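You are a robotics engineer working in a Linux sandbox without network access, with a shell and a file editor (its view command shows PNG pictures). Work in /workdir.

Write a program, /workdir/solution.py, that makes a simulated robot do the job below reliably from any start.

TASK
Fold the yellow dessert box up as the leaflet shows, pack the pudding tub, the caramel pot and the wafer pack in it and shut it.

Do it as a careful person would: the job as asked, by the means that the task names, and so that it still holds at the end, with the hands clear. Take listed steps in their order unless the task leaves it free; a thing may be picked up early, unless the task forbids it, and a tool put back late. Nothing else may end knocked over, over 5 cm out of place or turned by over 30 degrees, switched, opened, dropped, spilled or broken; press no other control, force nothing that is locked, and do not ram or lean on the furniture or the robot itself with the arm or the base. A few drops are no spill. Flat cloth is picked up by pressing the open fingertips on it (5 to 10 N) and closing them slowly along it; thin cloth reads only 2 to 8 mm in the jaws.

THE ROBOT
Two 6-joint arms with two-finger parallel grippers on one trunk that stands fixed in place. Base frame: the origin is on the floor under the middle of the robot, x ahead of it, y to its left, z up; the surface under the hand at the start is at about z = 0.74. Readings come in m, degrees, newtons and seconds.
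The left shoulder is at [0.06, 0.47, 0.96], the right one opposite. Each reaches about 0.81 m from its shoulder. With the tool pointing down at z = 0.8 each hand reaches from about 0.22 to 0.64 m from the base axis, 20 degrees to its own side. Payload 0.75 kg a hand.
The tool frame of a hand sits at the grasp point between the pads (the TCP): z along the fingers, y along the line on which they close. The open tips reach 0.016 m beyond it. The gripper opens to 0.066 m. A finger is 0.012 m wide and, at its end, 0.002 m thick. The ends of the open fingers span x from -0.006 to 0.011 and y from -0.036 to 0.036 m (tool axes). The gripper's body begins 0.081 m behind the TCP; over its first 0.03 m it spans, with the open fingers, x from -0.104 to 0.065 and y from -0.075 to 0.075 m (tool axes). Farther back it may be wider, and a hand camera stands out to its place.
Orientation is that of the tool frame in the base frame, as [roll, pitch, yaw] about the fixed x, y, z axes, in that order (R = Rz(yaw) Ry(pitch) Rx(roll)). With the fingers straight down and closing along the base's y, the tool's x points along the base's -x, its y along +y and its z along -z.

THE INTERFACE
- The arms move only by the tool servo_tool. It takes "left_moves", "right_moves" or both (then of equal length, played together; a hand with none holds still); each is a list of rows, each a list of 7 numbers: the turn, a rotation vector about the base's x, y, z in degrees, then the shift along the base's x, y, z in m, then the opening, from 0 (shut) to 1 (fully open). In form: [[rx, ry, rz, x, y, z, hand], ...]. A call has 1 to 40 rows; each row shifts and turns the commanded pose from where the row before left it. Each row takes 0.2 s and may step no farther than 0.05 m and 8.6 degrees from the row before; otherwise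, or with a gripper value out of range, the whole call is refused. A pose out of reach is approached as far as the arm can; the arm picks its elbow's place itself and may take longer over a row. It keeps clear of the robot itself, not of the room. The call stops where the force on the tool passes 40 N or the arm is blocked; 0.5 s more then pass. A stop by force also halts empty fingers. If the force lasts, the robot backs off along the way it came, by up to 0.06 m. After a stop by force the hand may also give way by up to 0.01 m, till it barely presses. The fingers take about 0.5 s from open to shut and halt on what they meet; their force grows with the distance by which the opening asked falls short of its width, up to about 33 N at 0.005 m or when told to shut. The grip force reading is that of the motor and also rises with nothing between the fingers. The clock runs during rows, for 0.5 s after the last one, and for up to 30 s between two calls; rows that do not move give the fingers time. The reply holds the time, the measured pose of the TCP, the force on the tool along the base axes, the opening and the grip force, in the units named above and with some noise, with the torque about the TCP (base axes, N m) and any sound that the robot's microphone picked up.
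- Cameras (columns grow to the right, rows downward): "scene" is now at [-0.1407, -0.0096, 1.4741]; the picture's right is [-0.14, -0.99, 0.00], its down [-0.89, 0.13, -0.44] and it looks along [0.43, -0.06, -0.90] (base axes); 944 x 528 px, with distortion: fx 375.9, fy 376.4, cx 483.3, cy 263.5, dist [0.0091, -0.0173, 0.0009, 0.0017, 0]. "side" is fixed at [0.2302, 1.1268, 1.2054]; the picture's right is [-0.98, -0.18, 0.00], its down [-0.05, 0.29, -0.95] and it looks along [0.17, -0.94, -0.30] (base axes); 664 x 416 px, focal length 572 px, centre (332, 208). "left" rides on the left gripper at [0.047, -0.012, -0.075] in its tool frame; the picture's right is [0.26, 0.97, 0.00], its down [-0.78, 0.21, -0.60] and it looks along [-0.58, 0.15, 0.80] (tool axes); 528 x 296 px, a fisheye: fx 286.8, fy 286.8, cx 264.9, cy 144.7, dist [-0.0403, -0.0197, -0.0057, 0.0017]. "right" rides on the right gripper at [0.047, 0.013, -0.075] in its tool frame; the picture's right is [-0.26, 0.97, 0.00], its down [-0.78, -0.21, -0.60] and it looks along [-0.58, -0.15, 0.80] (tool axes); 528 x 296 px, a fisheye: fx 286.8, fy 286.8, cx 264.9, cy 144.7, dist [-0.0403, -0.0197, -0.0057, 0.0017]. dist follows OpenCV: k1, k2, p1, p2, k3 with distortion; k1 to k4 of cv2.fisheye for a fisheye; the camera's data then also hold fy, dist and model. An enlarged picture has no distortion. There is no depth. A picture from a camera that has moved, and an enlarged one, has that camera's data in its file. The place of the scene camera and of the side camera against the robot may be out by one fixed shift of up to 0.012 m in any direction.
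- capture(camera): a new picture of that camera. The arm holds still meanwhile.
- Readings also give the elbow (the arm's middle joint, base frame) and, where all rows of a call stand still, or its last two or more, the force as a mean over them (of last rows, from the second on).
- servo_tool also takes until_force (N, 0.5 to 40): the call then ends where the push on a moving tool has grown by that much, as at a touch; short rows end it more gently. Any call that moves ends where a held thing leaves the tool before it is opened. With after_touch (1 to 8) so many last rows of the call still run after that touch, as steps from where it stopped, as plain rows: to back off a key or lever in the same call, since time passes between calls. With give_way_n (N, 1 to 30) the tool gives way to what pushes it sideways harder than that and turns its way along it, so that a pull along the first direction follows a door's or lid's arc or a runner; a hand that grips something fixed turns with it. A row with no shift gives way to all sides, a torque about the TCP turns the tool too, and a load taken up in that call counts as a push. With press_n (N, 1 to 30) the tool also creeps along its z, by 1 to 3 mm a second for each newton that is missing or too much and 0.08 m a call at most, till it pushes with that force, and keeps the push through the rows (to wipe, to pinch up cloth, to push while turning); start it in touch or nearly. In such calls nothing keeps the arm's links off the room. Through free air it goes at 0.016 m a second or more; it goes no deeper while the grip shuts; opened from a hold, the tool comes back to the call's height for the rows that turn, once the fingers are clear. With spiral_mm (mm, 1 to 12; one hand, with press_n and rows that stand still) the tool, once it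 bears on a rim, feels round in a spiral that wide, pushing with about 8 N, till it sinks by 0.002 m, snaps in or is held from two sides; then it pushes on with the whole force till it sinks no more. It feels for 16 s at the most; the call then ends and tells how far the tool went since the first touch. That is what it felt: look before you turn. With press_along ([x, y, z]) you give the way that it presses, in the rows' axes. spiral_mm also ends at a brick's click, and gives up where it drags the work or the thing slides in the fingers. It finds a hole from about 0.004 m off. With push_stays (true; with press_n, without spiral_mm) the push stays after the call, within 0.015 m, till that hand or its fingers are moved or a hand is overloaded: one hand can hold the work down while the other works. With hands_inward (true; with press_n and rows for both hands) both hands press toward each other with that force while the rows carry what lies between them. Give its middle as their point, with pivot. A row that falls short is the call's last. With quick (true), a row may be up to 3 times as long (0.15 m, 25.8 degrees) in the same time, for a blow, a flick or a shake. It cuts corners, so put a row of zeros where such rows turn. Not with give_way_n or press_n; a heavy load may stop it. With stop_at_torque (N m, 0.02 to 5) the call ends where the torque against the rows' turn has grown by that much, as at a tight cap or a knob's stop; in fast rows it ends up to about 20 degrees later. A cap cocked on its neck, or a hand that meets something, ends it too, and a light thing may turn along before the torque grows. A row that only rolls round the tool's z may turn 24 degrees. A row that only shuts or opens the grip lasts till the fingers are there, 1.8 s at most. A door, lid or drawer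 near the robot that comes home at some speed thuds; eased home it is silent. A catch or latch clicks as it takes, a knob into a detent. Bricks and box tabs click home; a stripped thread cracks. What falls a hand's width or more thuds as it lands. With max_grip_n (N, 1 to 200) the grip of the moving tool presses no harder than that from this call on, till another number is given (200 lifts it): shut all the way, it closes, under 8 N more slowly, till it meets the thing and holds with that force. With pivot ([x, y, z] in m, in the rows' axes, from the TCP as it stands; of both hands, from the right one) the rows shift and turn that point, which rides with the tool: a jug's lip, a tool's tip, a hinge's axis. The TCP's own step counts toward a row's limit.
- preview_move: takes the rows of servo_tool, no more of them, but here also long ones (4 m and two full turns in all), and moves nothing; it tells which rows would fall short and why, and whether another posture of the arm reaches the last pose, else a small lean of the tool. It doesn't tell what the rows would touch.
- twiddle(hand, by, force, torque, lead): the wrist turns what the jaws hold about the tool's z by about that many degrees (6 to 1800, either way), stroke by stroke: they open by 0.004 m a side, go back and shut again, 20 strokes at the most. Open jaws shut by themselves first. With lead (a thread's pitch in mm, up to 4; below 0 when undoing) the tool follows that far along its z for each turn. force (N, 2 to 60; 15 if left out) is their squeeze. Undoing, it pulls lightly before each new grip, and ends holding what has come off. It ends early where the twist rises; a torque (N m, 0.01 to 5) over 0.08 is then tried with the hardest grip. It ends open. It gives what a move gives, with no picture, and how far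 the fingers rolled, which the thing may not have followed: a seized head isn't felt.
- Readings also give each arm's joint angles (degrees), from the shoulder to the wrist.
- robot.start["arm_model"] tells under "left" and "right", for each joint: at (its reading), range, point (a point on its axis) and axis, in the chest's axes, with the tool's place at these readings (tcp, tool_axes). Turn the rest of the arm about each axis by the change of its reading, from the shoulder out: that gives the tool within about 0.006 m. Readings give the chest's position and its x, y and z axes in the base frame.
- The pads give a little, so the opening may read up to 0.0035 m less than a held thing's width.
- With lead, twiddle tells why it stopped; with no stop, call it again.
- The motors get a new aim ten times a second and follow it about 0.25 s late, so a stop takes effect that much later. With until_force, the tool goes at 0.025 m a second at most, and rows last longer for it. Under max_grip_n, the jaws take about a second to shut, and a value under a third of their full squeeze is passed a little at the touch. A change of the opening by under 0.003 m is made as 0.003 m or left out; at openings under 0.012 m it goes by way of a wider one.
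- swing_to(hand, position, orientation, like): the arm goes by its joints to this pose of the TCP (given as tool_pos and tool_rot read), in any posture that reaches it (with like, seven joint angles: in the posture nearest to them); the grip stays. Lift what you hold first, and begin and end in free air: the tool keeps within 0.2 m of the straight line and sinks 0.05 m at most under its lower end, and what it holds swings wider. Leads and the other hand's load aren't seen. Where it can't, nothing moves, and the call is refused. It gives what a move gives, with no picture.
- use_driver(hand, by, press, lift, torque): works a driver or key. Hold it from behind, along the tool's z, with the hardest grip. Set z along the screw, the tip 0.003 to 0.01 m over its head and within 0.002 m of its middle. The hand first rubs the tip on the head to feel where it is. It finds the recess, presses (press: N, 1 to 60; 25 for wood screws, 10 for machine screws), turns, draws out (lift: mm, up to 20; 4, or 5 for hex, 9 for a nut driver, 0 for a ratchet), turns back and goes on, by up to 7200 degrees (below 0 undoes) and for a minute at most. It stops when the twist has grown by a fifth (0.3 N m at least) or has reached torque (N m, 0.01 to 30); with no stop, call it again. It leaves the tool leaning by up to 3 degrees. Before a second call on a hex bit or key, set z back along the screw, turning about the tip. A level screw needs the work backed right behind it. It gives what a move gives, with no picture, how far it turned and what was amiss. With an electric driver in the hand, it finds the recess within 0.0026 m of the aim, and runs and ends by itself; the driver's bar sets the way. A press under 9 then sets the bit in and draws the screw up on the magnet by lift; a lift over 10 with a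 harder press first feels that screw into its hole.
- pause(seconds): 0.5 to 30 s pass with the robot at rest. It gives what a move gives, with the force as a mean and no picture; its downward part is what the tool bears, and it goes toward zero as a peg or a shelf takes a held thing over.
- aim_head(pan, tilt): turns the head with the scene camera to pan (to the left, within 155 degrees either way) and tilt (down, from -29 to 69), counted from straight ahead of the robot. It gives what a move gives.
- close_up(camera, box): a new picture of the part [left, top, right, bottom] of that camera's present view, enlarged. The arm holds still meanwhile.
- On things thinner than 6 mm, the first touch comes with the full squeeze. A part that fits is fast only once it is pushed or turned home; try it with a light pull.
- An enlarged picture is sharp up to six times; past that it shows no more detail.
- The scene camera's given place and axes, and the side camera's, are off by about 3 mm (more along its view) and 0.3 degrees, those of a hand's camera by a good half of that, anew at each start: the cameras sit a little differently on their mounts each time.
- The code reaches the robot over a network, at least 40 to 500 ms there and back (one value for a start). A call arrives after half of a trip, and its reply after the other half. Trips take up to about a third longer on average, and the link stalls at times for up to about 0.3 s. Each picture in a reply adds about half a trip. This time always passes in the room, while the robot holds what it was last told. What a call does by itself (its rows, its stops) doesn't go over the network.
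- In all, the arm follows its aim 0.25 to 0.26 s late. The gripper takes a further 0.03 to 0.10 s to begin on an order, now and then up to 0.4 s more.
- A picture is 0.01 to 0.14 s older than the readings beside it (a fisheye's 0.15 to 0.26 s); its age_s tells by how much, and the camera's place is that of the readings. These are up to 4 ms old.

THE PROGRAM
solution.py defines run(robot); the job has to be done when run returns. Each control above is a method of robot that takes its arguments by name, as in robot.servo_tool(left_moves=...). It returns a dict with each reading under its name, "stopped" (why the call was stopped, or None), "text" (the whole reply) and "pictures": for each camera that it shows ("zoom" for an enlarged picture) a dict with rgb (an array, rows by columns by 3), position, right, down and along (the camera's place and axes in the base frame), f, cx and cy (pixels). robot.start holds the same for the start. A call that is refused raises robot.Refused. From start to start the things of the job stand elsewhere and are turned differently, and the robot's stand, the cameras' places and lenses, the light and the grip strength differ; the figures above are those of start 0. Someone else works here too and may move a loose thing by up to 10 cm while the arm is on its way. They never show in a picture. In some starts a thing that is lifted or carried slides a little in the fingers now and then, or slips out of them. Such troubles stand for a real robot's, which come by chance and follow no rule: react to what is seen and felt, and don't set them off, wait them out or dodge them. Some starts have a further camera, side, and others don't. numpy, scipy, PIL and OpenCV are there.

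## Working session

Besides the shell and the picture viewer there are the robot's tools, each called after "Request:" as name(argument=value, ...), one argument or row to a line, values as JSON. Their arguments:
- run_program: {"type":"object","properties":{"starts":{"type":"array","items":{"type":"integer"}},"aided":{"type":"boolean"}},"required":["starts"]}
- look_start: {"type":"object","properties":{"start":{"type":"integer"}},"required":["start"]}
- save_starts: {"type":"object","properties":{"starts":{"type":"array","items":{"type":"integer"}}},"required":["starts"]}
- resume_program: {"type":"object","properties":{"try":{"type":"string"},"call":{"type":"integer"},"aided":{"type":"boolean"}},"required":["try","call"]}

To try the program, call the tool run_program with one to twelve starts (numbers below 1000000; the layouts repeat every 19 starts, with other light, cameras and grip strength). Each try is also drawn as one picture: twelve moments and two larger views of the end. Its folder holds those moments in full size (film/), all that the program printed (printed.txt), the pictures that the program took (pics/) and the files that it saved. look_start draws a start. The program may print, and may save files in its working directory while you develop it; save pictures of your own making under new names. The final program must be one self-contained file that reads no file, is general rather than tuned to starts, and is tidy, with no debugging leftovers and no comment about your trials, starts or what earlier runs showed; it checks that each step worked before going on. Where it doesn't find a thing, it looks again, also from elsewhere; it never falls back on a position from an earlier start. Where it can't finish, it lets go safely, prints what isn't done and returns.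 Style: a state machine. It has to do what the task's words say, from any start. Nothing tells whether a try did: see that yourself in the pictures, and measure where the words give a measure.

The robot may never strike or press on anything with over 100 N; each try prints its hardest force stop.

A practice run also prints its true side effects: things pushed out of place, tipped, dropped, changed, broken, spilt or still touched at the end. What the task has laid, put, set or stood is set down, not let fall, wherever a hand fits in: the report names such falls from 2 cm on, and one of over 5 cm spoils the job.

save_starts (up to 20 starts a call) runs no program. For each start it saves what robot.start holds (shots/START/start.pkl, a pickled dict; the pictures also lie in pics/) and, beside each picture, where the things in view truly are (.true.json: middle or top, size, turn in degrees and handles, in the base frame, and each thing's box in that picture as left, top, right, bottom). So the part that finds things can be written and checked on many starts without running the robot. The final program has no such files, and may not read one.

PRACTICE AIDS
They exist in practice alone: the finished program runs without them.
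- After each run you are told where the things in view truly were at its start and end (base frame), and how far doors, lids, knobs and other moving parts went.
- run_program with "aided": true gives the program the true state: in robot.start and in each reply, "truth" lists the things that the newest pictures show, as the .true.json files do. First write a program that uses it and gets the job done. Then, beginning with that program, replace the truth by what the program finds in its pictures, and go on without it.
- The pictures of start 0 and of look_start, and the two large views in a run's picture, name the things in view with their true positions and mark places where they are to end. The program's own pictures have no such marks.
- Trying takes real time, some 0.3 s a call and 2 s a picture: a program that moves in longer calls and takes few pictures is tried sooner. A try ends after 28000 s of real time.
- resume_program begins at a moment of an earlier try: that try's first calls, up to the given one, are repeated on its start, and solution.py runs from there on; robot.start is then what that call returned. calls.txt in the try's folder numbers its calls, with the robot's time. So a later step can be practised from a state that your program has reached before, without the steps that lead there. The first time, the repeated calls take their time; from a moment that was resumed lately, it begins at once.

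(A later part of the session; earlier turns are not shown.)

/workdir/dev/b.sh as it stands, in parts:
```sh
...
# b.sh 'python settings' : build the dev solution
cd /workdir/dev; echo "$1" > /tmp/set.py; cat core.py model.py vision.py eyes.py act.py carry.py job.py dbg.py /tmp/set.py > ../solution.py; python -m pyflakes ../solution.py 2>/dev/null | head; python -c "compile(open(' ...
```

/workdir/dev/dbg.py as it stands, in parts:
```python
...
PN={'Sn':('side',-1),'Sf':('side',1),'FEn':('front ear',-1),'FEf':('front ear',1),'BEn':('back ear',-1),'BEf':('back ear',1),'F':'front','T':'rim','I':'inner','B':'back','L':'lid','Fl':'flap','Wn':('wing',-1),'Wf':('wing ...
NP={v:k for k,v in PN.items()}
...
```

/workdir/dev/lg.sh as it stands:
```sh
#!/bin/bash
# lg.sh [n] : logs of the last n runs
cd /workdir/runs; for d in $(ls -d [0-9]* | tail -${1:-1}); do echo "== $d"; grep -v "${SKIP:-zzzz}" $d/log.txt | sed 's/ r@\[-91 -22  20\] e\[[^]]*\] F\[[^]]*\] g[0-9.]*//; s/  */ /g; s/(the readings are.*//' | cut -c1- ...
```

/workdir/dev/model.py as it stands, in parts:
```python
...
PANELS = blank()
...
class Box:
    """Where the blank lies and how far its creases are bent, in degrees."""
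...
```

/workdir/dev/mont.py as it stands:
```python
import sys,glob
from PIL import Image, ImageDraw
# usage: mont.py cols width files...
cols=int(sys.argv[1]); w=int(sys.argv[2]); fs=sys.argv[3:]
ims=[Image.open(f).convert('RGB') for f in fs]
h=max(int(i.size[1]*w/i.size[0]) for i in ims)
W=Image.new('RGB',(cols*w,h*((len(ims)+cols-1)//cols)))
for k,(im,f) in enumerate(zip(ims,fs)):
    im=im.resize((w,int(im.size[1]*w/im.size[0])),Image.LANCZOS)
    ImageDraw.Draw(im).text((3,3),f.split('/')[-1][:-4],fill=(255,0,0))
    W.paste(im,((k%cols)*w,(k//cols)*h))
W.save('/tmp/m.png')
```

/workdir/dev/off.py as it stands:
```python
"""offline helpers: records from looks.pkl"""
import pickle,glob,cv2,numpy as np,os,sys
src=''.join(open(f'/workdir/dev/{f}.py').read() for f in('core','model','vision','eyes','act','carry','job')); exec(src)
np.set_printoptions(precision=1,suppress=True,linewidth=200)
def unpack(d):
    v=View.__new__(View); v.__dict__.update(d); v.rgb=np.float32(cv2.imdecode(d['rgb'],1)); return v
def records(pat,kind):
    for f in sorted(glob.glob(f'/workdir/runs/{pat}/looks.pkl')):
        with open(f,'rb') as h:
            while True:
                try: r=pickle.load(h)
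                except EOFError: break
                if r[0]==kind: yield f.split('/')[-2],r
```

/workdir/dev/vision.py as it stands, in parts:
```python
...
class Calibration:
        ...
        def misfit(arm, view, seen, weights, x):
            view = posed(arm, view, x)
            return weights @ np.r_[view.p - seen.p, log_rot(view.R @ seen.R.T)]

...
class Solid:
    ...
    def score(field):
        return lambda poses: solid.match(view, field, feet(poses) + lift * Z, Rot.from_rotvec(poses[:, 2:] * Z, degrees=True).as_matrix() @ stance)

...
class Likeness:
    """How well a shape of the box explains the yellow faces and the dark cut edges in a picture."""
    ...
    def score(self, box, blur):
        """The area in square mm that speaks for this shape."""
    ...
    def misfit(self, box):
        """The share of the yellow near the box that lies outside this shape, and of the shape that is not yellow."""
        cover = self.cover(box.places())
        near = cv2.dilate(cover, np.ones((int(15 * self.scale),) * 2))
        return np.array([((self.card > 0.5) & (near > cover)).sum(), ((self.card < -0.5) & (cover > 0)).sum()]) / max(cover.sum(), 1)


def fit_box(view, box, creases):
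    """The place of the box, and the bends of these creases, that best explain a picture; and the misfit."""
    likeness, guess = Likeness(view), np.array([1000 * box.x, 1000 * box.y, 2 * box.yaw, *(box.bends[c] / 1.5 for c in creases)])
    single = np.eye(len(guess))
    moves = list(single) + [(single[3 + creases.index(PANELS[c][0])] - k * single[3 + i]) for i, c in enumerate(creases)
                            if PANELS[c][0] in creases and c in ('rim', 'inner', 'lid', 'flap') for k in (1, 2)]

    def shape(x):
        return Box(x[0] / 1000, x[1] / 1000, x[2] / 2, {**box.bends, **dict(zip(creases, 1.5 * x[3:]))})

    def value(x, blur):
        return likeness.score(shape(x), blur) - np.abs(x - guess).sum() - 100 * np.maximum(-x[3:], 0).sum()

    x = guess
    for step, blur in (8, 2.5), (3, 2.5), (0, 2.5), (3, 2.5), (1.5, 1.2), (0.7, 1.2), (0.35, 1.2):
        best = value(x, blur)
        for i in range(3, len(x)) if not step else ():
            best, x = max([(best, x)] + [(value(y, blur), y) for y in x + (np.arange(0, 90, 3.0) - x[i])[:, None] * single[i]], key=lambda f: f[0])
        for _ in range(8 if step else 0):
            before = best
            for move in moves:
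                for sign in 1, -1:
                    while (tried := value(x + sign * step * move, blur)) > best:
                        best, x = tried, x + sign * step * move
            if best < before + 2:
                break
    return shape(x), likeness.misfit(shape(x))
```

```bash
cd /workdir/dev; ./lg.sh 2
```

```text
== 063_start3
[201] raise_front_wall 0.387 -0.054 0.2 d[ 2. -0.3] Sn=75 Sf=74 FEf=70 FEn=73 BEf=76 BEn=75 F=39 T=8/0 I=0
 hand: pud(0.321,0.203) s0.76 d[1.1 0.8] moved[0.6 0.4]
[219] clear_space 0.387 -0.054 0.2 d[ 2. -0.3] Sn=75 Sf=74 FEf=70 FEn=73 BEf=75 BEn=75 F=39 T=8/0 I=0
 .224 r@[-92 -22 20] e[-4 0 -4] F[-6 -5 3] g2.0 box 0.382 -0.051 1 F41 T0 I0 Sn89 FEn85 BEn76 BEf75
 .226 r@[-92 -22 20] e[-3 0 -4] F[-4 -3 14] g2.0 box 0.383 -0.051 1 F41 T0 I0 Sn89 FEn85 BEn76 BEf75
 .229 l@[ 28 102 82] e[4 2 1] F[-10 12 0] g59.8 r@[-92 -22 20] e[-2 -1 -4] F[-2 -3 15] g2.0 box 0.383 -0.052 1 F86 T4 I4 Sn90 FEn89 BEn76 Sf70 FEf88
 .231 l@[28 65 70] e[7 5 0] F[-10 16 3] g64.9 r@[-92 -22 20] e[-2 -1 -5] F[-1 -2 15] g2.4 box 0.385 -0.055 -1 F91 T33 I13 Sn90 FEn92 BEn76 Sf71 FEf101
 .233 l@[28 47 43] e[7 5 2] F[-10 14 6] g50.7 r@[-92 -22 20] e[-2 -2 -5] F[-2 -2 15] g2.4 box 0.385 -0.055 -1 F91 T80 I12 Sn90 FEn90 BEn76 Sf88 FEf107 BEf75
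 .235 l@[28 54 3] e[1 1 0] F[-4 7 10] g28.6 r@[-92 -22 20] e[-2 -2 -5] F[-1 -1 15] g2.0 box 0.384 -0.052 1 F89 T97 I61 Sn90 FEn90 BEn76 Sf90 FEf90 BEf75
 .237 l@[28 63 12] e[ 0 0 -6] F[ 14 -18 -7] g14.3 r@[-92 -22 20] e[-2 -2 -5] F[-2 -2 16] g2.0 box 0.383 -0.051 2 F89 T71 I103 Sn90 FEn90 BEn76 Sf89 FEf90 BEf75
 .239 l@[28 63 12] e[ 0 0 -5] F[ 12 -16 -6] g14.1 r@[-92 -22 20] e[-2 -2 -5] F[-1 -1 16] g2.0 box 0.383 -0.051 2 F89 T71 I103 Sn90 FEn90 BEn76 Sf89 FEf90 BEf75
 .241 l@[28 63 24] e[ 0 -1 -2] F[-1 0 -6] g29.9 r@[-92 -22 20] e[-2 -1 -5] F[-1 -2 15] g2.0 box 0.383 -0.050 2 F87 T70 I80 Sn89 FEn89 BEn76 Sf89 FEf89 BEf75
 .243 l@[28 63 69] e[ 0 -1 0] F[-4 3 -4] g30.3 r@[-92 -40 61] e[-2 -3 -5] F[ 5 6 -4] g30.4 box 0.382 -0.041 1 F86 T69 I72 Sn89 FEn89 BEn71 Sf89 FEf89
[244] roll_front_wall 0.401 -0.036 2.7 Sn=79 Sf=79 FEf=52 FEn=106 BEf=75 BEn=59 F=86/50 T=117/52 I=114/55
[251] seat_tabs 0.402 -0.032 2.7 d[2.6 1.9] BEf=67/75 BEn=52/59 B=0 L=0 (F48) (T49) (I56)
[254] seat_tabs 0.402 -0.032 2.4 d[2.6 1.2] BEf=69/75 BEn=52/59 B=0 L=0 (F48) (T49) (I56)
> recover 1
[257] seat_tabs 0.401 -0.031 2.7 d[2.3 2.2] BEf=67/75 BEn=52/59 B=0 L=-0 (F48) (T49) (I56)
END seat_tabs 260 129
== 064_start9
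[305] fold_wings 0.400 -0.059 0.1 B=38 L=15/18 Fl=3 Wn=86 Wf=94
[314] fold_flap 0.397 -0.058 -0.2 B=38/35 L=15/18 Fl=53 Wn=83 Wf=95
 hand: pud(0.290,0.205) s0.79 d[-0.5 -0.7] moved[1. 0.4]
[330] clear_space 0.398 -0.058 -0.2 B=38/35 L=14/18 Fl=56 Wn=84 Wf=94
 pud(0.291,0.225) s0.77 d[-1.7 -0.3]
[339] bring_tray_near 0.392 -0.009 -0.4 B=36 L=14 Fl=53 Wn=84 Wf=96
 hand: waf(0.473,0.265) s0.90 d[-0.1 -0.4] moved[ 1.4 -0.2]
[359] pack 0.396 -0.007 -1.1 B=36 L=13/17 Fl=56 Wn=84 Wf=95
 waf(0.444,-0.021) s0.90 d[0.5 0.1] car(0.553,0.211) s0.87 d[-1.9 -0.2] pud(0.291,0.225) s0.77 d[-1.7 -0.3]
 hand: car(0.554,0.211) s0.81 d[-1.3 0.2] moved[0.6 0.4]
[378] pack 0.396 -0.007 -1.1 B=36 L=13/17 Fl=56 Wn=85 Wf=94
 waf(0.444,-0.021) s0.78 d[0.5 0.1] car(0.395,-0.027) s0.84 d[-1.1 -0.4] pud(0.291,0.225) s0.77 d[-1.7 -0.3]
 hand: pud(0.291,0.224) s0.78 d[-1.1 -0.7] moved[ 0.6 -0.4]
[397] pack 0.396 -0.007 -1.1 B=36 L=13/17 Fl=56 Wn=84 Wf=94
 waf(0.444,-0.021) s0.79 d[0.5 0.1] car(0.395,-0.028) s0.62 d[-1.1 -0.8] pud(0.346,-0.009) s0.76 d[-0.5 -0.4]
 .404 l@[ 0 59 53] e[0 1 2] F[ 0 -3 18] g60.0 box 0.395 -0.007 -1 B33
 .407 l@[ 0 59 53] e[0 1 2] F[ 0 -2 17] g60.0 r@[ 0 -59 102] e[-1 3 1] F[-7 -8 2] g65.9 box 0.394 -0.006 -1 B86 L34 Fl55
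 .409 l@[ 0 59 53] e[0 0 2] F[ 1 -3 16] g59.8 r@[ 0 -81 59] e[0 3 1] F[0 0 4] g65.9 box 0.394 -0.006 -1 B88 L32 Fl55
 .411 l@[ 0 59 53] e[1 2 1] F[ 1 -3 18] g60.1 r@[ 0 -50 55] e[-1 -1 -2] F[-2 -4 -4] g65.8 box 0.394 -0.005 -1 B91 L47 Fl55
 .413 l@[-1 99 78] e[ 1 3 -4] F[ 8 -6 -6] g60.0 r@[ 0 -50 55] e[-2 1 0] F[-1 -2 -3] g66.0 box 0.394 0.001 0 B91 L41 Fl55
[414] shut_lid 0.396 0.004 0.0 B=90 L=40 Fl=54
 .421 l@[ 0 33 147] e[1 2 1] F[0 0 4] g50.0 r@[ -1 -61 55] e[-1 -1 -4] F[-4 -2 4] g65.9 box 0.395 0.006 0 B90 L37 Fl62
 .423 l@[ 0 50 119] e[ 0 -1 1] F[ 3 -1 4] g49.9 r@[ 0 -50 55] e[-3 0 -4] F[-8 -5 3] g65.9 box 0.395 0.007 0 B91 L49 Fl72
 .427 l@[ 0 51 105] e[-1 -2 1] F[2 0 5] g50.0 r@[ 0 -48 54] e[0 0 2] F[-3 -6 -3] g66.0 box 0.395 0.006 0 B84 L62 Fl77
 .431 l@[ 0 46 93] e[ 1 -1 2] F[-5 8 4] g50.0 r@[ 0 -47 53] e[ 2 -3 0] F[-2 -7 -3] g66.0 box 0.396 0.004 0 B83 L64 Fl101
 .435 l@[ 0 42 83] e[-2 -2 -1] F[-5 8 3] g50.0 r@[ 0 -46 52] e[0 4 6] F[ 0 -5 -2] g66.0 box 0.395 0.009 0 B88 L56 Fl131
 .439 l@[ 0 45 69] e[1 2 0] F[-1 3 2] g50.0 r@[ 0 -44 50] e[ 0 -3 -1] F[ -7 -11 4] g66.0 box 0.394 0.003 0 B85 L74 Fl118
 .442 l@[ 0 47 58] e[ 1 1 -1] F[0 3 1] g50.0 r@[ 0 -42 48] e[ 1 -1 -3] F[ -5 -10 7] g66.0 box 0.394 0.003 0 B87 L78 Fl128
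 .446 l@[ 0 47 58] e[ 1 3 -2] F[0 4 2] g50.0 r@[ 0 -41 46] e[-3 -4 -3] F[ -5 -12 8] g66.0 box 0.388 0.001 0 B86 L83 Fl123
 .448 l@[ 0 72 62] e[-2 0 0] F[ 7 -7 -5] g50.0 r@[ 0 -40 45] e[-3 -2 -6] F[-6 -8 4] g66.0 box 0.387 0.002 1 B87 L87 Fl91
 .450 l@[ 0 72 62] e[-2 0 1] F[ 6 -7 -4] g50.0 r@[ 0 -38 41] e[ 1 -5 -5] F[-7 -8 8] g65.9 box 0.391 0.003 0 B91 L92 Fl88
 .452 l@[ 0 72 92] e[-1 1 0] F[ 1 0 -6] g50.0 r@[ 0 -38 41] e[ 1 -5 -5] F[-7 -7 8] g65.9 box 0.391 0.003 0 B91 L92 Fl88
 .456 l@[ 0 48 51] e[-1 2 -2] F[ 4 -9 16] g49.6 r@[ 0 -38 41] e[ 1 -5 -4] F[-6 -6 6] g66.0 box 0.391 0.004 0 B90 L93 Fl88
 .458 l@[ 0 48 51] e[-2 4 -3] F[ 2 -5 16] g49.7 r@[ 0 -55 82] e[2 1 1] F[10 9 -3] g65.9 box 0.391 0.004 0 B90 L93 Fl87
 .461 l@[ 0 67 92] e[ 0 4 -2] F[ 6 -7 -4] g50.0 box 0.390 0.008 0 L94 Fl86
[462] shut_lid 0.392 0.008 0.0 B=87 L=95 Fl=62/86
END done 463 387
```

```bash
cd /workdir/runs/063_start3; ls pics | head -40; cd /workdir/dev; python mont.py 3 620 $(ls ../runs/063_start3/pics/*zoom.png | tail -12 | head -9)
```

```text
239_zoom.json
239_zoom.png
240_zoom.json
240_zoom.png
242_left.json
242_left.png
258_zoom.json
258_zoom.png
259_zoom.json
259_zoom.png
262_zoom.json
262_zoom.png
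264_zoom.json
264_zoom.png
268_zoom.json
268_zoom.png
270_zoom.json
270_zoom.png
272_zoom.json
272_zoom.png
274_zoom.json
274_zoom.png
276_zoom.json
276_zoom.png
278_zoom.json
278_zoom.png
280_zoom.json
280_zoom.png
282_zoom.json
282_zoom.png
284_zoom.json
284_zoom.png
292_zoom.json
292_zoom.png
293_zoom.json
293_zoom.png
294_zoom.json
294_zoom.png
295_zoom.json
295_zoom.png
```

View /tmp/m.png

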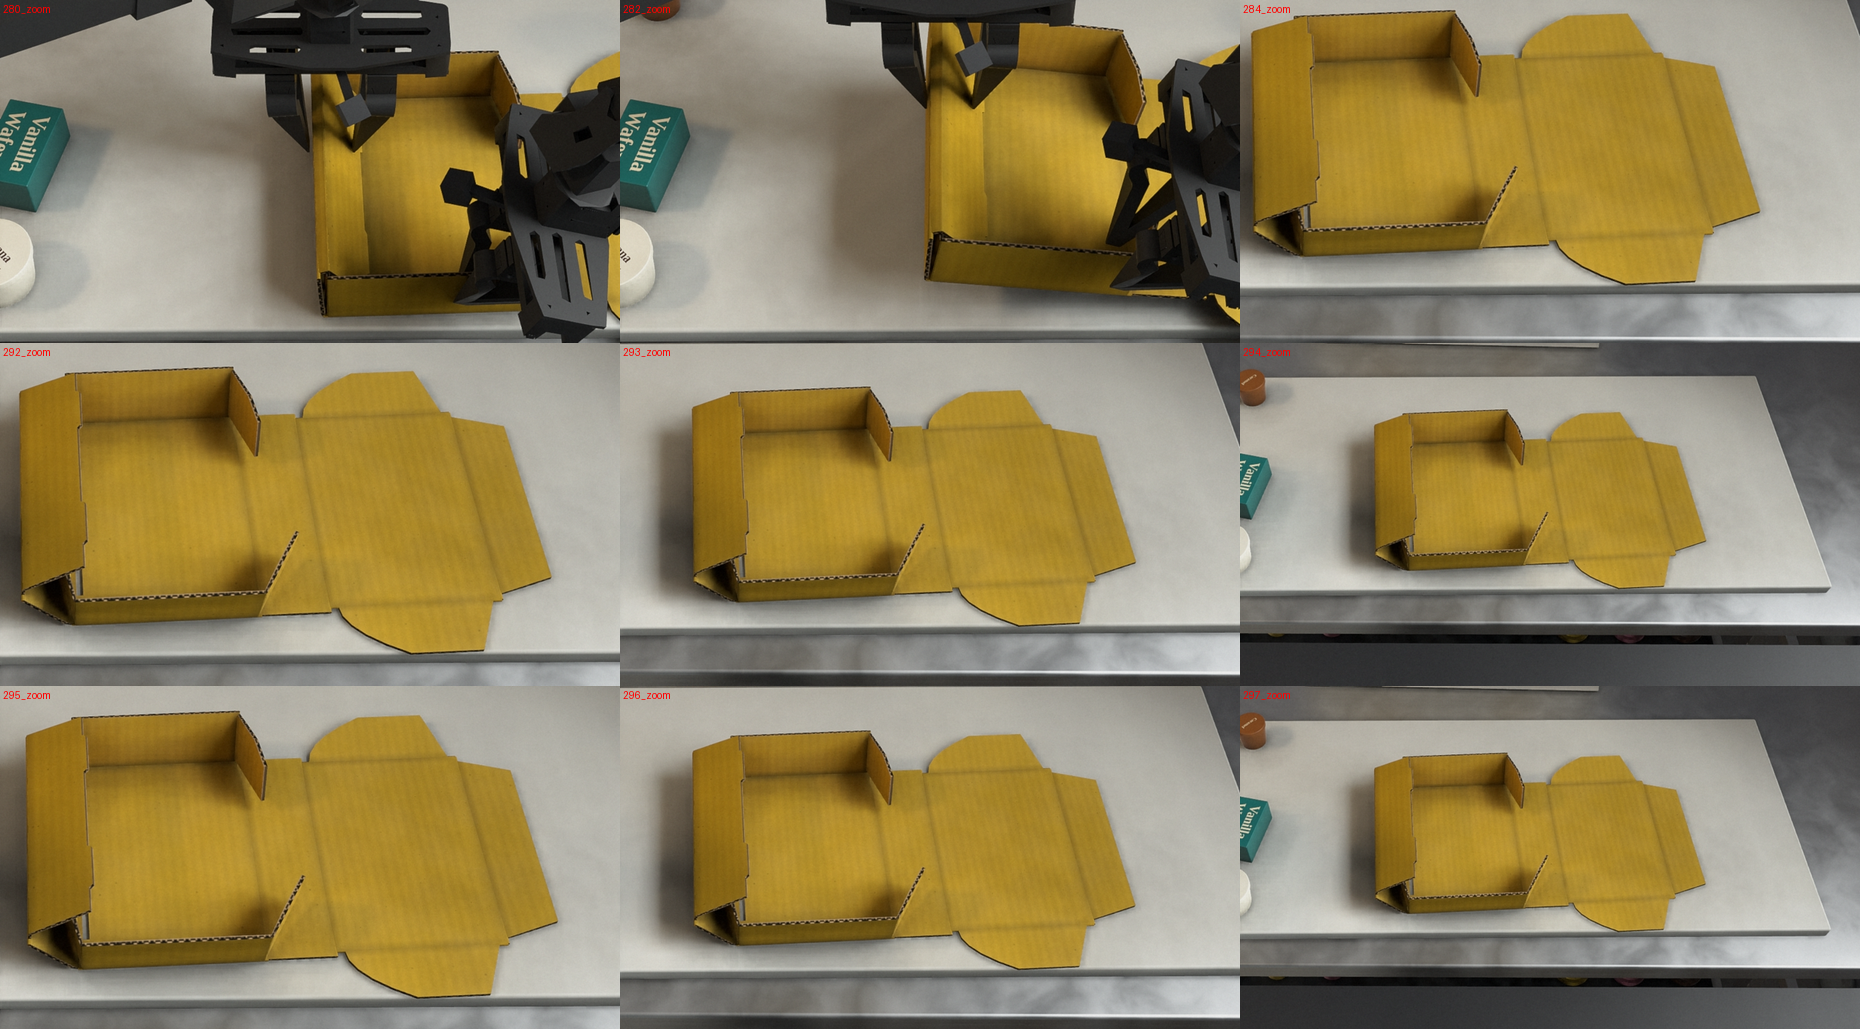

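```bash
cd /workdir/dev; python mont.py 2 900 ../runs/063_start3/pics/{272,274,276,278}_zoom.png; cat ../runs/063_start3/calls.txt | tail -45 | head -28 | cut -c1-200
```

```text
216 468.6 s servo_tool
217 471.6 s servo_tool
218 473.4 s servo_tool
219 476.6 s servo_tool
220 476.6 s close_up
221 477.1 s close_up
222 480.5 s servo_tool
223 483.3 s servo_tool
224 483.3 s close_up
225 484.9 s servo_tool
226 485.0 s close_up
227 488.2 s servo_tool
228 492.2 s servo_tool
229 492.3 s close_up
230 494.3 s servo_tool
231 494.3 s close_up
232 496.4 s servo_tool
233 496.4 s close_up
234 499.9 s servo_tool
235 499.9 s close_up
236 502.5 s servo_tool
237 502.6 s close_up
238 504.4 s servo_tool
239 504.6 s close_up
240 506.2 s servo_tool
241 506.2 s close_up
242 508.8 s servo_tool
243 508.9 s close_up
```

View /tmp/m.png

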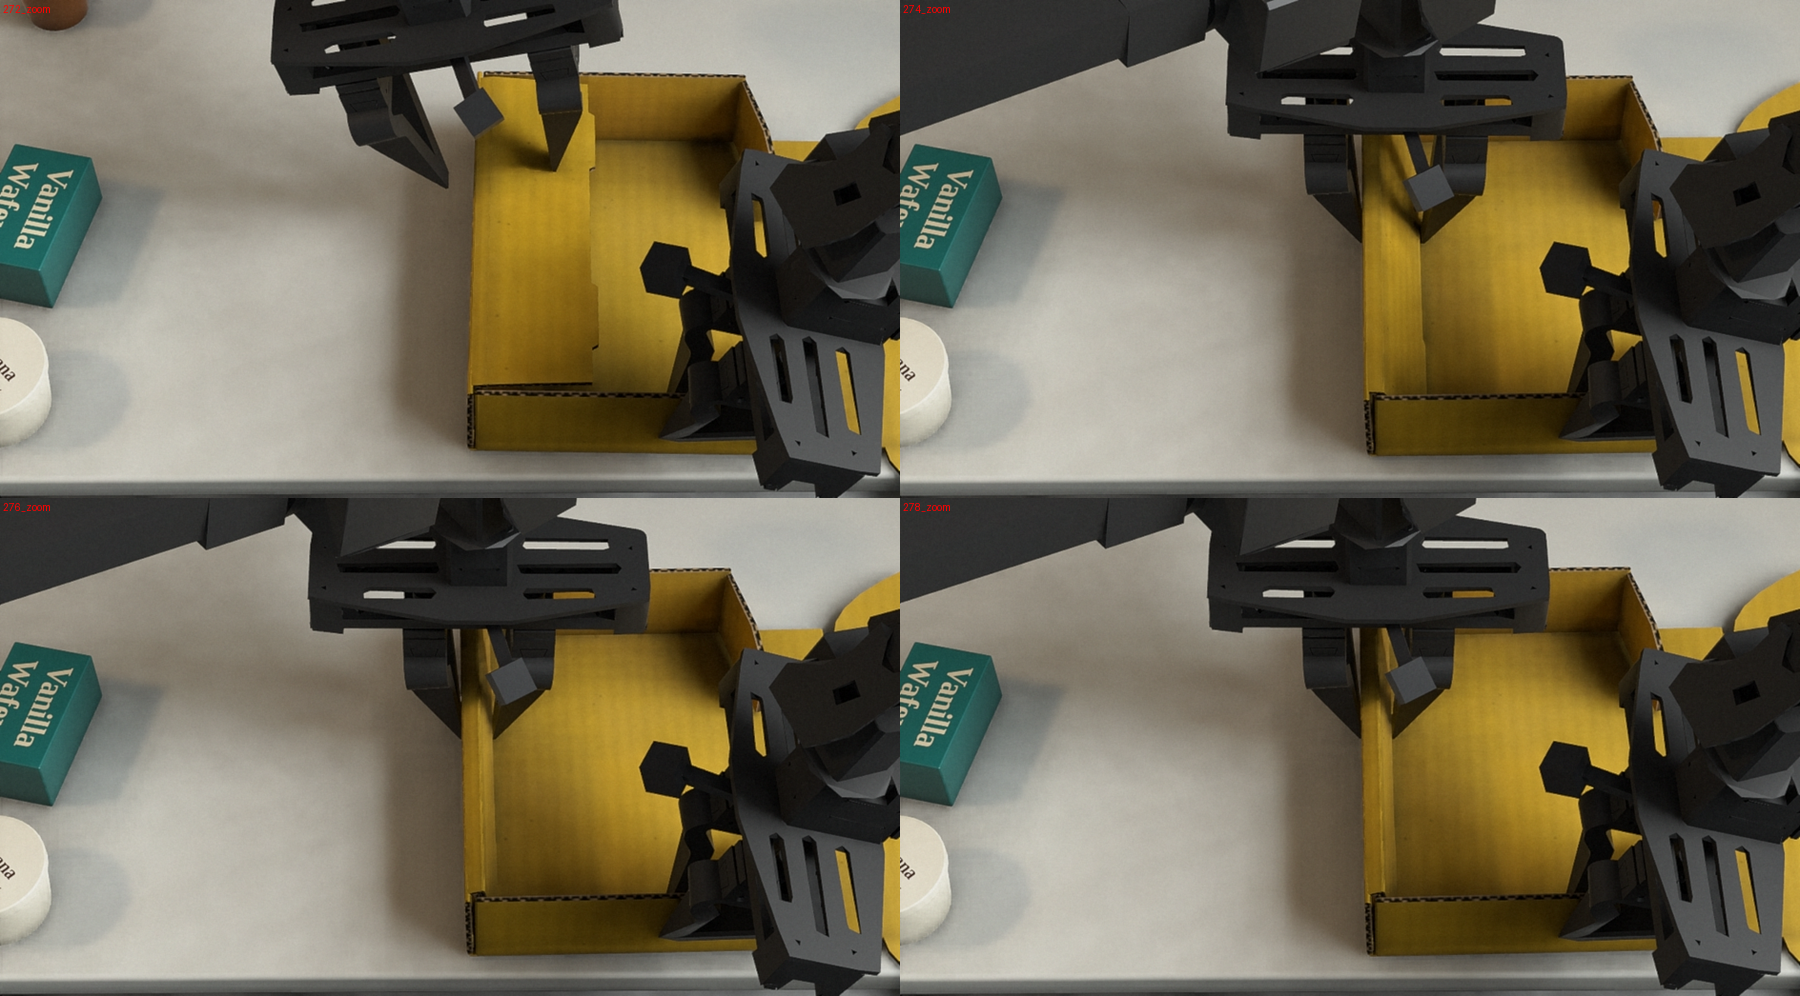

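```bash
cd /workdir/dev; cat an31.py; cat ov.py; python - <<'E'
from off import *
import time
R=list(records('06*','box'))+list(records('05[3-9]*','box')); print(len(R))
run,r=R[20]; v=unpack(r[3]); print(v.rgb.shape); L=Likeness(v); b=Box(**r[4])
t=time.time()
for i in range(200): L.score(b,2.5)
print((time.time()-t)/200)
t=time.time(); fit_box(v,b,r[5]); print(time.time()-t, r[5])
import cProfile; cProfile.run('[L.score(b,2.5) for i in range(500)]',sort='tottime')
E
```

```text
from off import *
import time
exec(open('dbg.py').read().split('\n')[5]); exec(open('dbg.py').read().split('\n')[6]); NP={v:k for k,v in PN.items()}
for run,r in records(sys.argv[1],'box'):
    _,n,state,pv,guess,loose,tb,bias,seen=r
    if not tb or 'lid' not in loose or tb['bends']['lid']<3: continue
    v=unpack(pv); g=Box(**guess); t=time.time(); b,mis=fit_box(v,g,loose); L=Likeness(v)
    T=Box(tb['x']+bias[0]/1000,tb['y']+bias[1]/1000,b.yaw,{k:(x if x==x else b.bends[k]) for k,x in tb['bends'].items()})
    T2=b.bent({k:T.bends[k] for k in loose})
    print(run[:3],n,f'{time.time()-t:.1f}s',np.array([b.x-T.x,b.y-T.y])*1000,*[f'{NP[k]}{b.bends[k]:.0f}/{T.bends[k]:.0f}' for k in loose],'score',*[round(L.score(x,1.2)-L.score(b,1.2)) for x in(T,T2)],mis.round(3).tolist())
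"""python ov.py RUN:n ... : look pictures with the fit (red) and the truth (blue)"""
from off import *
ims=[]
def draw(im,v,b,c):
    for o,(R,t) in zip(OUTLINES,b.places()): cv2.polylines(im,[np.int32(v.project(o@R.T+t)*8)],True,c,1,cv2.LINE_AA,3)
for a in sys.argv[1:]:
    pat,n=a.split(':')
    for run,r in records(pat,'box'):
        if r[1]!=int(n): continue
        v=unpack(r[3]); im=np.uint8(v.rgb)[...,::-1].copy(); b,m=fit_box(v,Box(**r[4]),r[5]); im2=im.copy(); draw(im2,v,b,(0,0,255))
        print(a,m*100,{str(k):(round(Box(**r[4]).bends[k]),round(b.bends[k]),r[6] and np.round(r[6]['bends'][k])) for k in r[5]})
        ims+=[cv2.resize(i,(470,int(i.shape[0]*470/i.shape[1])),interpolation=cv2.INTER_AREA) for i in(im,im2)]
h=max(i.shape[0] for i in ims); ims=[np.pad(i,((0,h-i.shape[0]),(0,0),(0,0))) for i in ims]; c=min(len(ims),4); ims+=[ims[0]*0]*(-len(ims)%c)
cv2.imwrite('/tmp/m.png',np.vstack([np.hstack(ims[i:i+c]) for i in range(0,len(ims),c)]))
269
(523, 944, 3)
0.0006735515594482422
0.33924221992492676 ['back', 'lid', 'flap', ('wing', -1), ('wing', 1)]
         181003 function calls (174003 primitive calls) in 0.389 seconds

   Ordered by: internal time

   ncalls  tottime  percall  cumtime  percall filename:lineno(function)
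      500    0.094    0.000    0.388    0.001 <string>:773(score)
      500    0.064    0.000    0.123    0.000 <string>:765(cover)
     8000    0.046    0.000    0.046    0.000 {Rodrigues}
15000/8000    0.036    0.000    0.080    0.000 <string>:408(place)
     7500    0.020    0.000    0.020    0.000 {fillPoly}
     1000    0.014    0.000    0.014    0.000 {method 'reduce' of 'numpy.ufunc' objects}
      500    0.013    0.000    0.021    0.000 <string>:369(panel_at)
     1000    0.013    0.000    0.013    0.000 <string>:468(project)
      500    0.008    0.000    0.020    0.000 _shape_base_impl.py:749(array_split)
     1000    0.008    0.000    0.008    0.000 {built-in method numpy._core._multiarray_umath.c_einsum}
    10000    0.005    0.000    0.015    0.000 fromnumeric.py:51(_wrapfunc)
     8000    0.004    0.000    0.051    0.000 <string>:25(exp_rot)
     1000    0.004    0.000    0.101    0.000 <string>:404(places)
      500    0.003    0.000    0.003    0.000 {remap}
     1500    0.003    0.000    0.006    0.000 _linalg.py:2623(norm)
     1000    0.003    0.000    0.003    0.000 _methods.py:98(_clip)
      500    0.003    0.000    0.005    0.000 shape_base.py:80(atleast_2d)
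     1500    0.003    0.000    0.009    0.000 <string>:20(unit)
      500    0.003    0.000    0.005    0.000 fromnumeric.py:1533(resize)
      500    0.003    0.000    0.012    0.000 <string>:493(sample)
     8000    0.003    0.000    0.009    0.000 fromnumeric.py:577(swapaxes)
     1000    0.003    0.000    0.017    0.000 <string>:33(turn)
     8000    0.002    0.000    0.002    0.000 {method 'swapaxes' of 'numpy.ndarray' objects}
      500    0.002    0.000    0.007    0.000 shape_base.py:220(vstack)
     1000    0.002    0.000    0.002    0.000 {method 'astype' of 'numpy.ndarray' objects}
    15000    0.002    0.000    0.002    0.000 {method 'append' of 'list' objects}
    12000    0.002    0.000    0.002    0.000 {built-in method numpy.asarray}
      500    0.002    0.000    0.011    0.000 <string>:431(on)
    10500    0.002    0.000    0.002    0.000 {built-in method builtins.getattr}
      500    0.001    0.000    0.003    0.000 fromnumeric.py:41(_wrapit)
      500    0.001    0.000    0.001    0.000 {built-in method numpy.zeros}
     1500    0.001    0.000    0.001    0.000 {method 'dot' of 'numpy.ndarray' objects}
    10500    0.001    0.000    0.001    0.000 {built-in method builtins.len}
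      500    0.001    0.000    0.001    0.000 {method 'cumsum' of 'numpy.ndarray' objects}
     1000    0.001    0.000    0.005    0.000 fromnumeric.py:2241(clip)
     2000    0.001    0.000    0.001    0.000 {method 'reshape' of 'numpy.ndarray' objects}
     1500    0.001    0.000    0.001    0.000 {built-in method numpy.array}
     8000    0.001    0.000    0.001    0.000 fromnumeric.py:573(_swapaxes_dispatcher)
        1    0.001    0.001    0.389    0.389 <string>:1(<module>)
     5000    0.001    0.000    0.001    0.000 einsumfunc.py:1049(_einsum_dispatcher)
     8000    0.001    0.000    0.001    0.000 {built-in method numpy.asanyarray}
     2000    0.001    0.000    0.001    0.000 {method 'ravel' of 'numpy.ndarray' objects}
      500    0.001    0.000    0.020    0.000 _shape_base_impl.py:810(split)
     1000    0.001    0.000    0.003    0.000 {method 'clip' of 'numpy.ndarray' objects}
      500    0.000    0.000    0.000    0.000 {built-in method numpy.arange}
     3000    0.000    0.000    0.000    0.000 {built-in method builtins.issubclass}
      500    0.000    0.000    0.001    0.000 fromnumeric.py:1904(ravel)
     1500    0.000    0.000    0.001    0.000 _linalg.py:187(isComplexType)
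     1000    0.000    0.000    0.009    0.000 einsumfunc.py:1057(einsum)
      500    0.000    0.000    0.014    0.000 {method 'sum' of 'numpy.ndarray' objects}
      500    0.000    0.000    0.004    0.000 fromnumeric.py:2879(cumsum)
      500    0.000    0.000    0.001    0.000 fromnumeric.py:211(reshape)
      500    0.000    0.000    0.001    0.000 {method 'any' of 'numpy.ndarray' objects}
     1500    0.000    0.000    0.000    0.000 {built-in method builtins.isinstance}
      500    0.000    0.000    0.011    0.000 <string>:436(at)
      500    0.000    0.000    0.013    0.000 _methods.py:49(_sum)
      500    0.000    0.000    0.009    0.000 <string>:417(place)
      500    0.000    0.000    0.000    0.000 shape_base.py:208(_arrays_for_stack_dispatcher)
      500    0.000    0.000    0.001    0.000 _methods.py:57(_any)
      500    0.000    0.000    0.001    0.000 shape_base.py:216(_vhstack_dispatcher)
     1500    0.000    0.000    0.000    0.000 _linalg.py:2619(_norm_dispatcher)
        1    0.000    0.000    0.389    0.389 {built-in method builtins.exec}
      500    0.000    0.000    0.000    0.000 {method 'as_arrays' of 'numpy._core._multiarray_umath._array_converter' objects}
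     1000    0.000    0.000    0.000    0.000 fromnumeric.py:2236(_clip_dispatcher)
      500    0.000    0.000    0.000    0.000 {method 'wrap' of 'numpy._core._multiarray_umath._array_converter' objects}
      500    0.000    0.000    0.000    0.000 {built-in method builtins.hasattr}
     1000    0.000    0.000    0.000    0.000 multiarray.py:188(concatenate)
      500    0.000    0.000    0.000    0.000 fromnumeric.py:2875(_cumsum_dispatcher)
      500    0.000    0.000    0.000    0.000 fromnumeric.py:206(_reshape_dispatcher)
      500    0.000    0.000    0.000    0.000 _shape_base_impl.py:806(_split_dispatcher)
      500    0.000    0.000    0.000    0.000 fromnumeric.py:1529(_resize_dispatcher)
      500    0.000    0.000    0.000    0.000 fromnumeric.py:1900(_ravel_dispatcher)
      500    0.000    0.000    0.000    0.000 _shape_base_impl.py:745(_array_split_dispatcher)
      500    0.000    0.000    0.000    0.000 shape_base.py:76(_atleast_2d_dispatcher)
        1    0.000    0.000    0.000    0.000 {method 'disable' of '_lsprof.Profiler' objects}
```

```bash
cd /workdir/dev; cat > an32.py <<'E'
from off import *
import time, multiprocessing as mp
from scipy.optimize import differential_evolution
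exec(open('dbg.py').read().split('\n')[5]); exec(open('dbg.py').read().split('\n')[6]); NP={v:k for k,v in PN.items()}
cv2.setNumThreads(1)
if len(sys.argv)>2: exec(open(sys.argv[2]).read())
def one(a):
    run,r=a; _,n,state,pv,guess,loose,tb,bias,seen=r
    if not tb: return None
    v=unpack(pv); g=Box(**guess); t=time.time(); b,mis=fit_box(v,g,loose); t=time.time()-t; L=Likeness(v)
    T=Box(tb['x']+bias[0]/1000,tb['y']+bias[1]/1000,b.yaw,{k:(x if x==x else b.bends[k]) for k,x in tb['bends'].items()})
    d=np.array([b.x-T.x,b.y-T.y])*1000; e={k:b.bends[k]-T.bends[k] for k in loose}
    if 'rim' in e: e['inner']+=e.pop('rim')
    bad=np.abs(d).max()>3.5 or max([abs(x) for k,x in e.items()],default=0)>12 or mis[0]>0.03 or abs((b.yaw-tb['yaw']+90)%180-90)>2
    return t,np.abs(d).max(),bad and f'{run[:3]}_{run[9:]}:{n} {state[:10]} {d} y{b.yaw-tb["yaw"]:.0f} '+' '.join(f'{NP[k]}{b.bends[k]:.0f}/{T.bends[k]:.0f}' for k in loose if abs(b.bends[k]-T.bends[k])>7)+f' sc {L.score(T,1.2)-L.score(b,1.2):.0f} mis {mis*100}'
R=[x for p in sys.argv[1].split(',') for x in records(p,'box')]
with mp.Pool(2) as P: out=[o for o in P.map(one,R,4) if o]
print(len(out),'t',np.mean([o[0] for o in out]),'d50/90',np.percentile([o[1] for o in out],[50,90]),'bad',sum(bool(o[2]) for o in out))
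for o in out: o[2] and print(o[2])
E
OMP_NUM_THREADS=1 python an32.py '06*' 
```

```text
185 t 0.26958425367200695 d50/90 [0.8 2.5] bad 25
060_1:172 fold_back_ [4.4 0.3] y-1 Sn54/71 sc -404 mis [1.3 0.7]
060_1:236 roll_front [6.4 0.3] y-1 Sn53/89 BEn84/77 sc -2244 mis [1.  0.5]
060_1:325 fold_flap [1.2 1.9] y-2 B23/12 L11/21 sc -2927 mis [0.6 1.2]
060_1:426 shut_lid [ 15.2 -88.3] y-13 L6/39 Fl98/56 sc -17584 mis [ 5.6 13.8]
060_13:267 roll_front [ 3.  -0.2] y-1 T87/51 sc -1571 mis [0.6 0.4]
060_13:280 roll_front [1.5 0.1] y-1 T87/52 sc -905 mis [0.5 0.3]
060_18:250 roll_front [ 1.9 -0.2] y-1 T106/76 sc -853 mis [0.4 0.2]
060_18:481 shut_lid [ 1.3 -4.8] y-1 B98/91 L53/60 sc 194 mis [1.3 0.2]
060_18:490 shut_lid [  4.8 -33.1] y2 Fl34/5 sc -8448 mis [3.5 9.3]
060_18:493 shut_lid [  4.1 -33.8] y2 Fl76/5 sc -12105 mis [3.3 8.7]
060_3:217 roll_front [1.3 0.6] y-0 T65/51 sc -153 mis [0.5 0.3]
060_5:431 shut_lid [-0.   0.3] y-1 Fl35/50 sc -284 mis [1.3 3.7]
060_5:439 shut_lid [ -6.  -45.7] y-18 L0/40 Fl16/49 sc -14846 mis [ 8.7 15.2]
060_5:442 shut_lid [ -7.5 -47.9] y-15 L2/40 Fl18/49 sc -14601 mis [ 7.9 15.4]
060_5:445 shut_lid [ -4.4 -47.9] y-17 L0/40 Fl18/49 sc -14726 mis [ 7.9 15.2]
060_9:410 shut_lid [ 1.  -0.7] y1  sc -3216 mis [3.6 6.9]
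060_9:420 shut_lid [ 3.8 -4.9] y-4 B84/75 Fl12/48 sc 153 mis [7.5 4.2]
060_9:438 shut_lid [ 15.6 -90.3] y-17 L6/37 Fl84/49 sc -15129 mis [ 5.1 15.2]
061_9:330 fold_flap [0.6 2.9] y-5 B22/12 Fl46/61 sc -3162 mis [1.5 2.1]
061_9:482 shut_lid [-0.1 -2.5] y0 Fl61/86 sc -54 mis [0.7 0.1]
063_3:244 roll_front [0.6 0.3] y-0 F86/50 T117/52 I114/55 sc 572 mis [1.  0.5]
063_3:251 seat_tabs [2.6 2. ] y-0 BEf68/75 BEn51/59 sc 4947 mis [4.8 0.3]
063_3:254 seat_tabs [1.9 2.6] y-1 BEf67/75 BEn52/59 sc 4395 mis [4.7 0.5]
063_3:257 seat_tabs [2.6 1.5] y-0 BEn52/59 sc 4536 mis [4.6 0.3]
064_9:462 shut_lid [ 0.3 -0.3] y0 Fl62/86 sc -214 mis [0.4 0. ]
```

```bash
cd /workdir/dev; cat > /tmp/new.py <<'E'
def fit_box(view, box, creases, reach=8):
    """The place of the box, and the bends of these creases, that best explain a picture; and the misfit."""
    likeness, guess = Likeness(view), np.array([1000 * box.x, 1000 * box.y, 2 * box.yaw, *(box.bends[c] / 1.5 for c in creases)])
    random, single = np.random.default_rng(0), np.eye(len(guess))
    moves = list(single) + [(single[3 + creases.index(PANELS[c][0])] - k * single[3 + i]) for i, c in enumerate(creases)
                            if PANELS[c][0] in creases and c in ('rim', 'inner', 'lid', 'flap') for k in (1, 2)]

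    def shape(x):
        return Box(x[0] / 1000, x[1] / 1000, x[2] / 2, {**box.bends, **dict(zip(creases, 1.5 * x[3:]))})

    def value(x, blur):
        return likeness.score(shape(x), blur) - np.abs(x - guess).sum() - 100 * np.maximum(-x[3:], 0).sum()

    def improve(x, stages, moves):
        for step, blur in stages:
            best = value(x, blur)
            for i in range(3, len(x)) if not step else ():
                best, x = max([(best, x)] + [(value(y, blur), y) for y in x + (np.arange(0, 90, 3.0) - x[i])[:, None] * single[i]], key=lambda f: f[0])
            for _ in range(8 if step else 0):
                before = best
                for move, sign in itertools.product(moves, (1, -1)):
                    while (tried := value(x + sign * step * move, blur)) > best:
                        best, x = tried, x + sign * step * move
                if best < before + 2:
                    break
        return best, x

    coarse, fine = ((8, 2.5), (3, 2.5), (0, 2.5), (3, 2.5), (1.5, 1.2)), ((0.7, 1.2), (0.35, 1.2))
    found = []
    for k in 1, 0.55, 1.2:
        x = np.r_[guess[:3], k * guess[3:]]
        x = improve(x, ((16, 2.5), (6, 2.5), (3, 2.5)), single[:3])[1]
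        found.append(improve(x, coarse, moves))
    for _ in range(8):
        x = max(found, key=lambda f: f[0])[1]
        x = x + random.normal(size=len(x)) * np.r_[3, 3, 3, [12] * len(creases)]
        found.append(improve(x, coarse[:2] + coarse[4:], moves))
    x = improve(max(found, key=lambda f: f[0])[1], fine, moves)[1]
    return shape(x), likeness.misfit(shape(x))
E
OMP_NUM_THREADS=1 python an32.py '06*' /tmp/new.py
```

```text
185 t 1.7816106035902692 d50/90 [0.8 1.8] bad 8
060_13:280 roll_front [1.9 0.3] y-1 T84/52 sc -944 mis [0.6 0.2]
060_3:136 fold_sides [0.  0.7] y0 Sn57/76 sc 626 mis [1.  0.9]
060_3:217 roll_front [0.9 0.7] y-0 T79/51 sc -305 mis [0.4 0.4]
060_9:410 shut_lid [0.7 0.2] y0  sc -538 mis [3.1 6.6]
063_3:244 roll_front [1.5 0.2] y-0 T38/52 I88/55 sc -301 mis [0.6 0.3]
063_3:251 seat_tabs [2.4 6.2] y-2 BEf61/75 BEn47/59 sc 3029 mis [5.1 1. ]
063_3:254 seat_tabs [2.9 1.4] y-0 BEn52/59 sc 4664 mis [4.6 0.4]
063_3:257 seat_tabs [2.6 1.5] y-0 BEn52/59 sc 4536 mis [4.6 0.3]
```

```bash
cd /workdir/dev; python - <<'E'
s=open('vision.py').read(); i=s.index('def fit_box(')
s=s[:i]+'''def fit_box(view, box, creases):
    """The place of the box, and the bends of these creases, that best explain a picture; and the misfit."""
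    likeness, guess = Likeness(view), np.array([1000 * box.x, 1000 * box.y, 2 * box.yaw, *(box.bends[c] / 1.5 for c in creases)])
    random, single = np.random.default_rng(0), np.eye(len(guess))
    moves = list(single) + [(single[3 + creases.index(PANELS[c][0])] - k * single[3 + i]) for i, c in enumerate(creases)
                            if PANELS[c][0] in creases and c in ('rim', 'inner', 'lid', 'flap') for k in (1, 2)]

    def shape(x):
        return Box(x[0] / 1000, x[1] / 1000, x[2] / 2, {**box.bends, **dict(zip(creases, 1.5 * x[3:]))})

    def value(x, blur):
        return likeness.score(shape(x), blur) - np.abs(x - guess).sum() - 100 * np.maximum(-x[3:], 0).sum()

    def scan(x, blur):
        for i in range(3, len(x)):
            x = max([x, *(x + (np.arange(0, 90, 3.0) - x[i])[:, None] * single[i])], key=lambda y: value(y, blur))
        return x

    def improve(x, blur, steps, moves=moves):
        best = value(x, blur)
        for step in steps:
            for _ in range(8):
                before = best
                for move, sign in itertools.product(moves, (1, -1)):
                    while (tried := value(x + sign * step * move, blur)) > best:
                        best, x = tried, x + sign * step * move
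                if best < before + 2:
                    break
        return x

    found = []
    for share in 1, 0.55, 1.2:
        x = improve(np.r_[guess[:3], share * guess[3:]], 2.5, (16, 6, 3), single[:3])
        found.append(improve(improve(scan(improve(x, 2.5, (8, 3)), 2.5), 2.5, (3,)), 1.2, (1.5,)))
    for _ in range(10):
        x = max(found, key=lambda x: value(x, 1.2)) + random.normal(size=len(guess)) * np.r_[3, 3, 3, [12] * len(creases)]
        found.append(improve(improve(x, 2.5, (8, 3)), 1.2, (1.5,)))
    x = improve(scan(max(found, key=lambda x: value(x, 1.2)), 1.2), 1.2, (1.5, 0.7, 0.35))
    return shape(x), likeness.misfit(shape(x))
'''
open('vision.py','w').write(s)
E
OMP_NUM_THREADS=1 python an32.py '06*,05[3-9]*'; python ov.py 060_start9:410 060_start3:136
```

```text
269 t 2.5154087410540384 d50/90 [0.9 1.8] bad 9
060_13:280 roll_front [1.9 0.3] y-1 T84/52 sc -944 mis [0.6 0.2]
060_3:217 roll_front [0.9 0.3] y-0 T79/51 sc -382 mis [0.4 0.4]
060_9:410 shut_lid [0.7 0.2] y0  sc -538 mis [3.1 6.6]
063_3:244 roll_front [1.9 0.2] y-0 T37/52 I89/55 sc -354 mis [0.6 0.3]
063_3:251 seat_tabs [2.4 6.2] y-2 BEf61/75 BEn47/59 sc 3029 mis [5.1 1. ]
063_3:254 seat_tabs [4.2 2.1] y-1 BEn51/59 sc 4162 mis [4.9 0.3]
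063_3:257 seat_tabs [2.6 1.5] y-0 BEn52/59 sc 4536 mis [4.6 0.3]
053_3:146 fold_sides [-1.   0.5] y-1 Sn59/78 sc 385 mis [1.1 0.7]
059_6:257 roll_front [0.6 1.1] y-0 T106/76 sc -211 mis [0.6 0.4]
060_start9:410 [3.1 6.6] {'back': (79, 38, np.float64(nan)), 'lid': (58, 38, np.float64(37.0)), 'flap': (43, 47, np.float64(49.0))}
060_start3:136 [1.  1.1] {"('side', -1)": (77, 76, np.float64(76.0)), "('side', 1)": (80, 76, np.float64(nan))}
```

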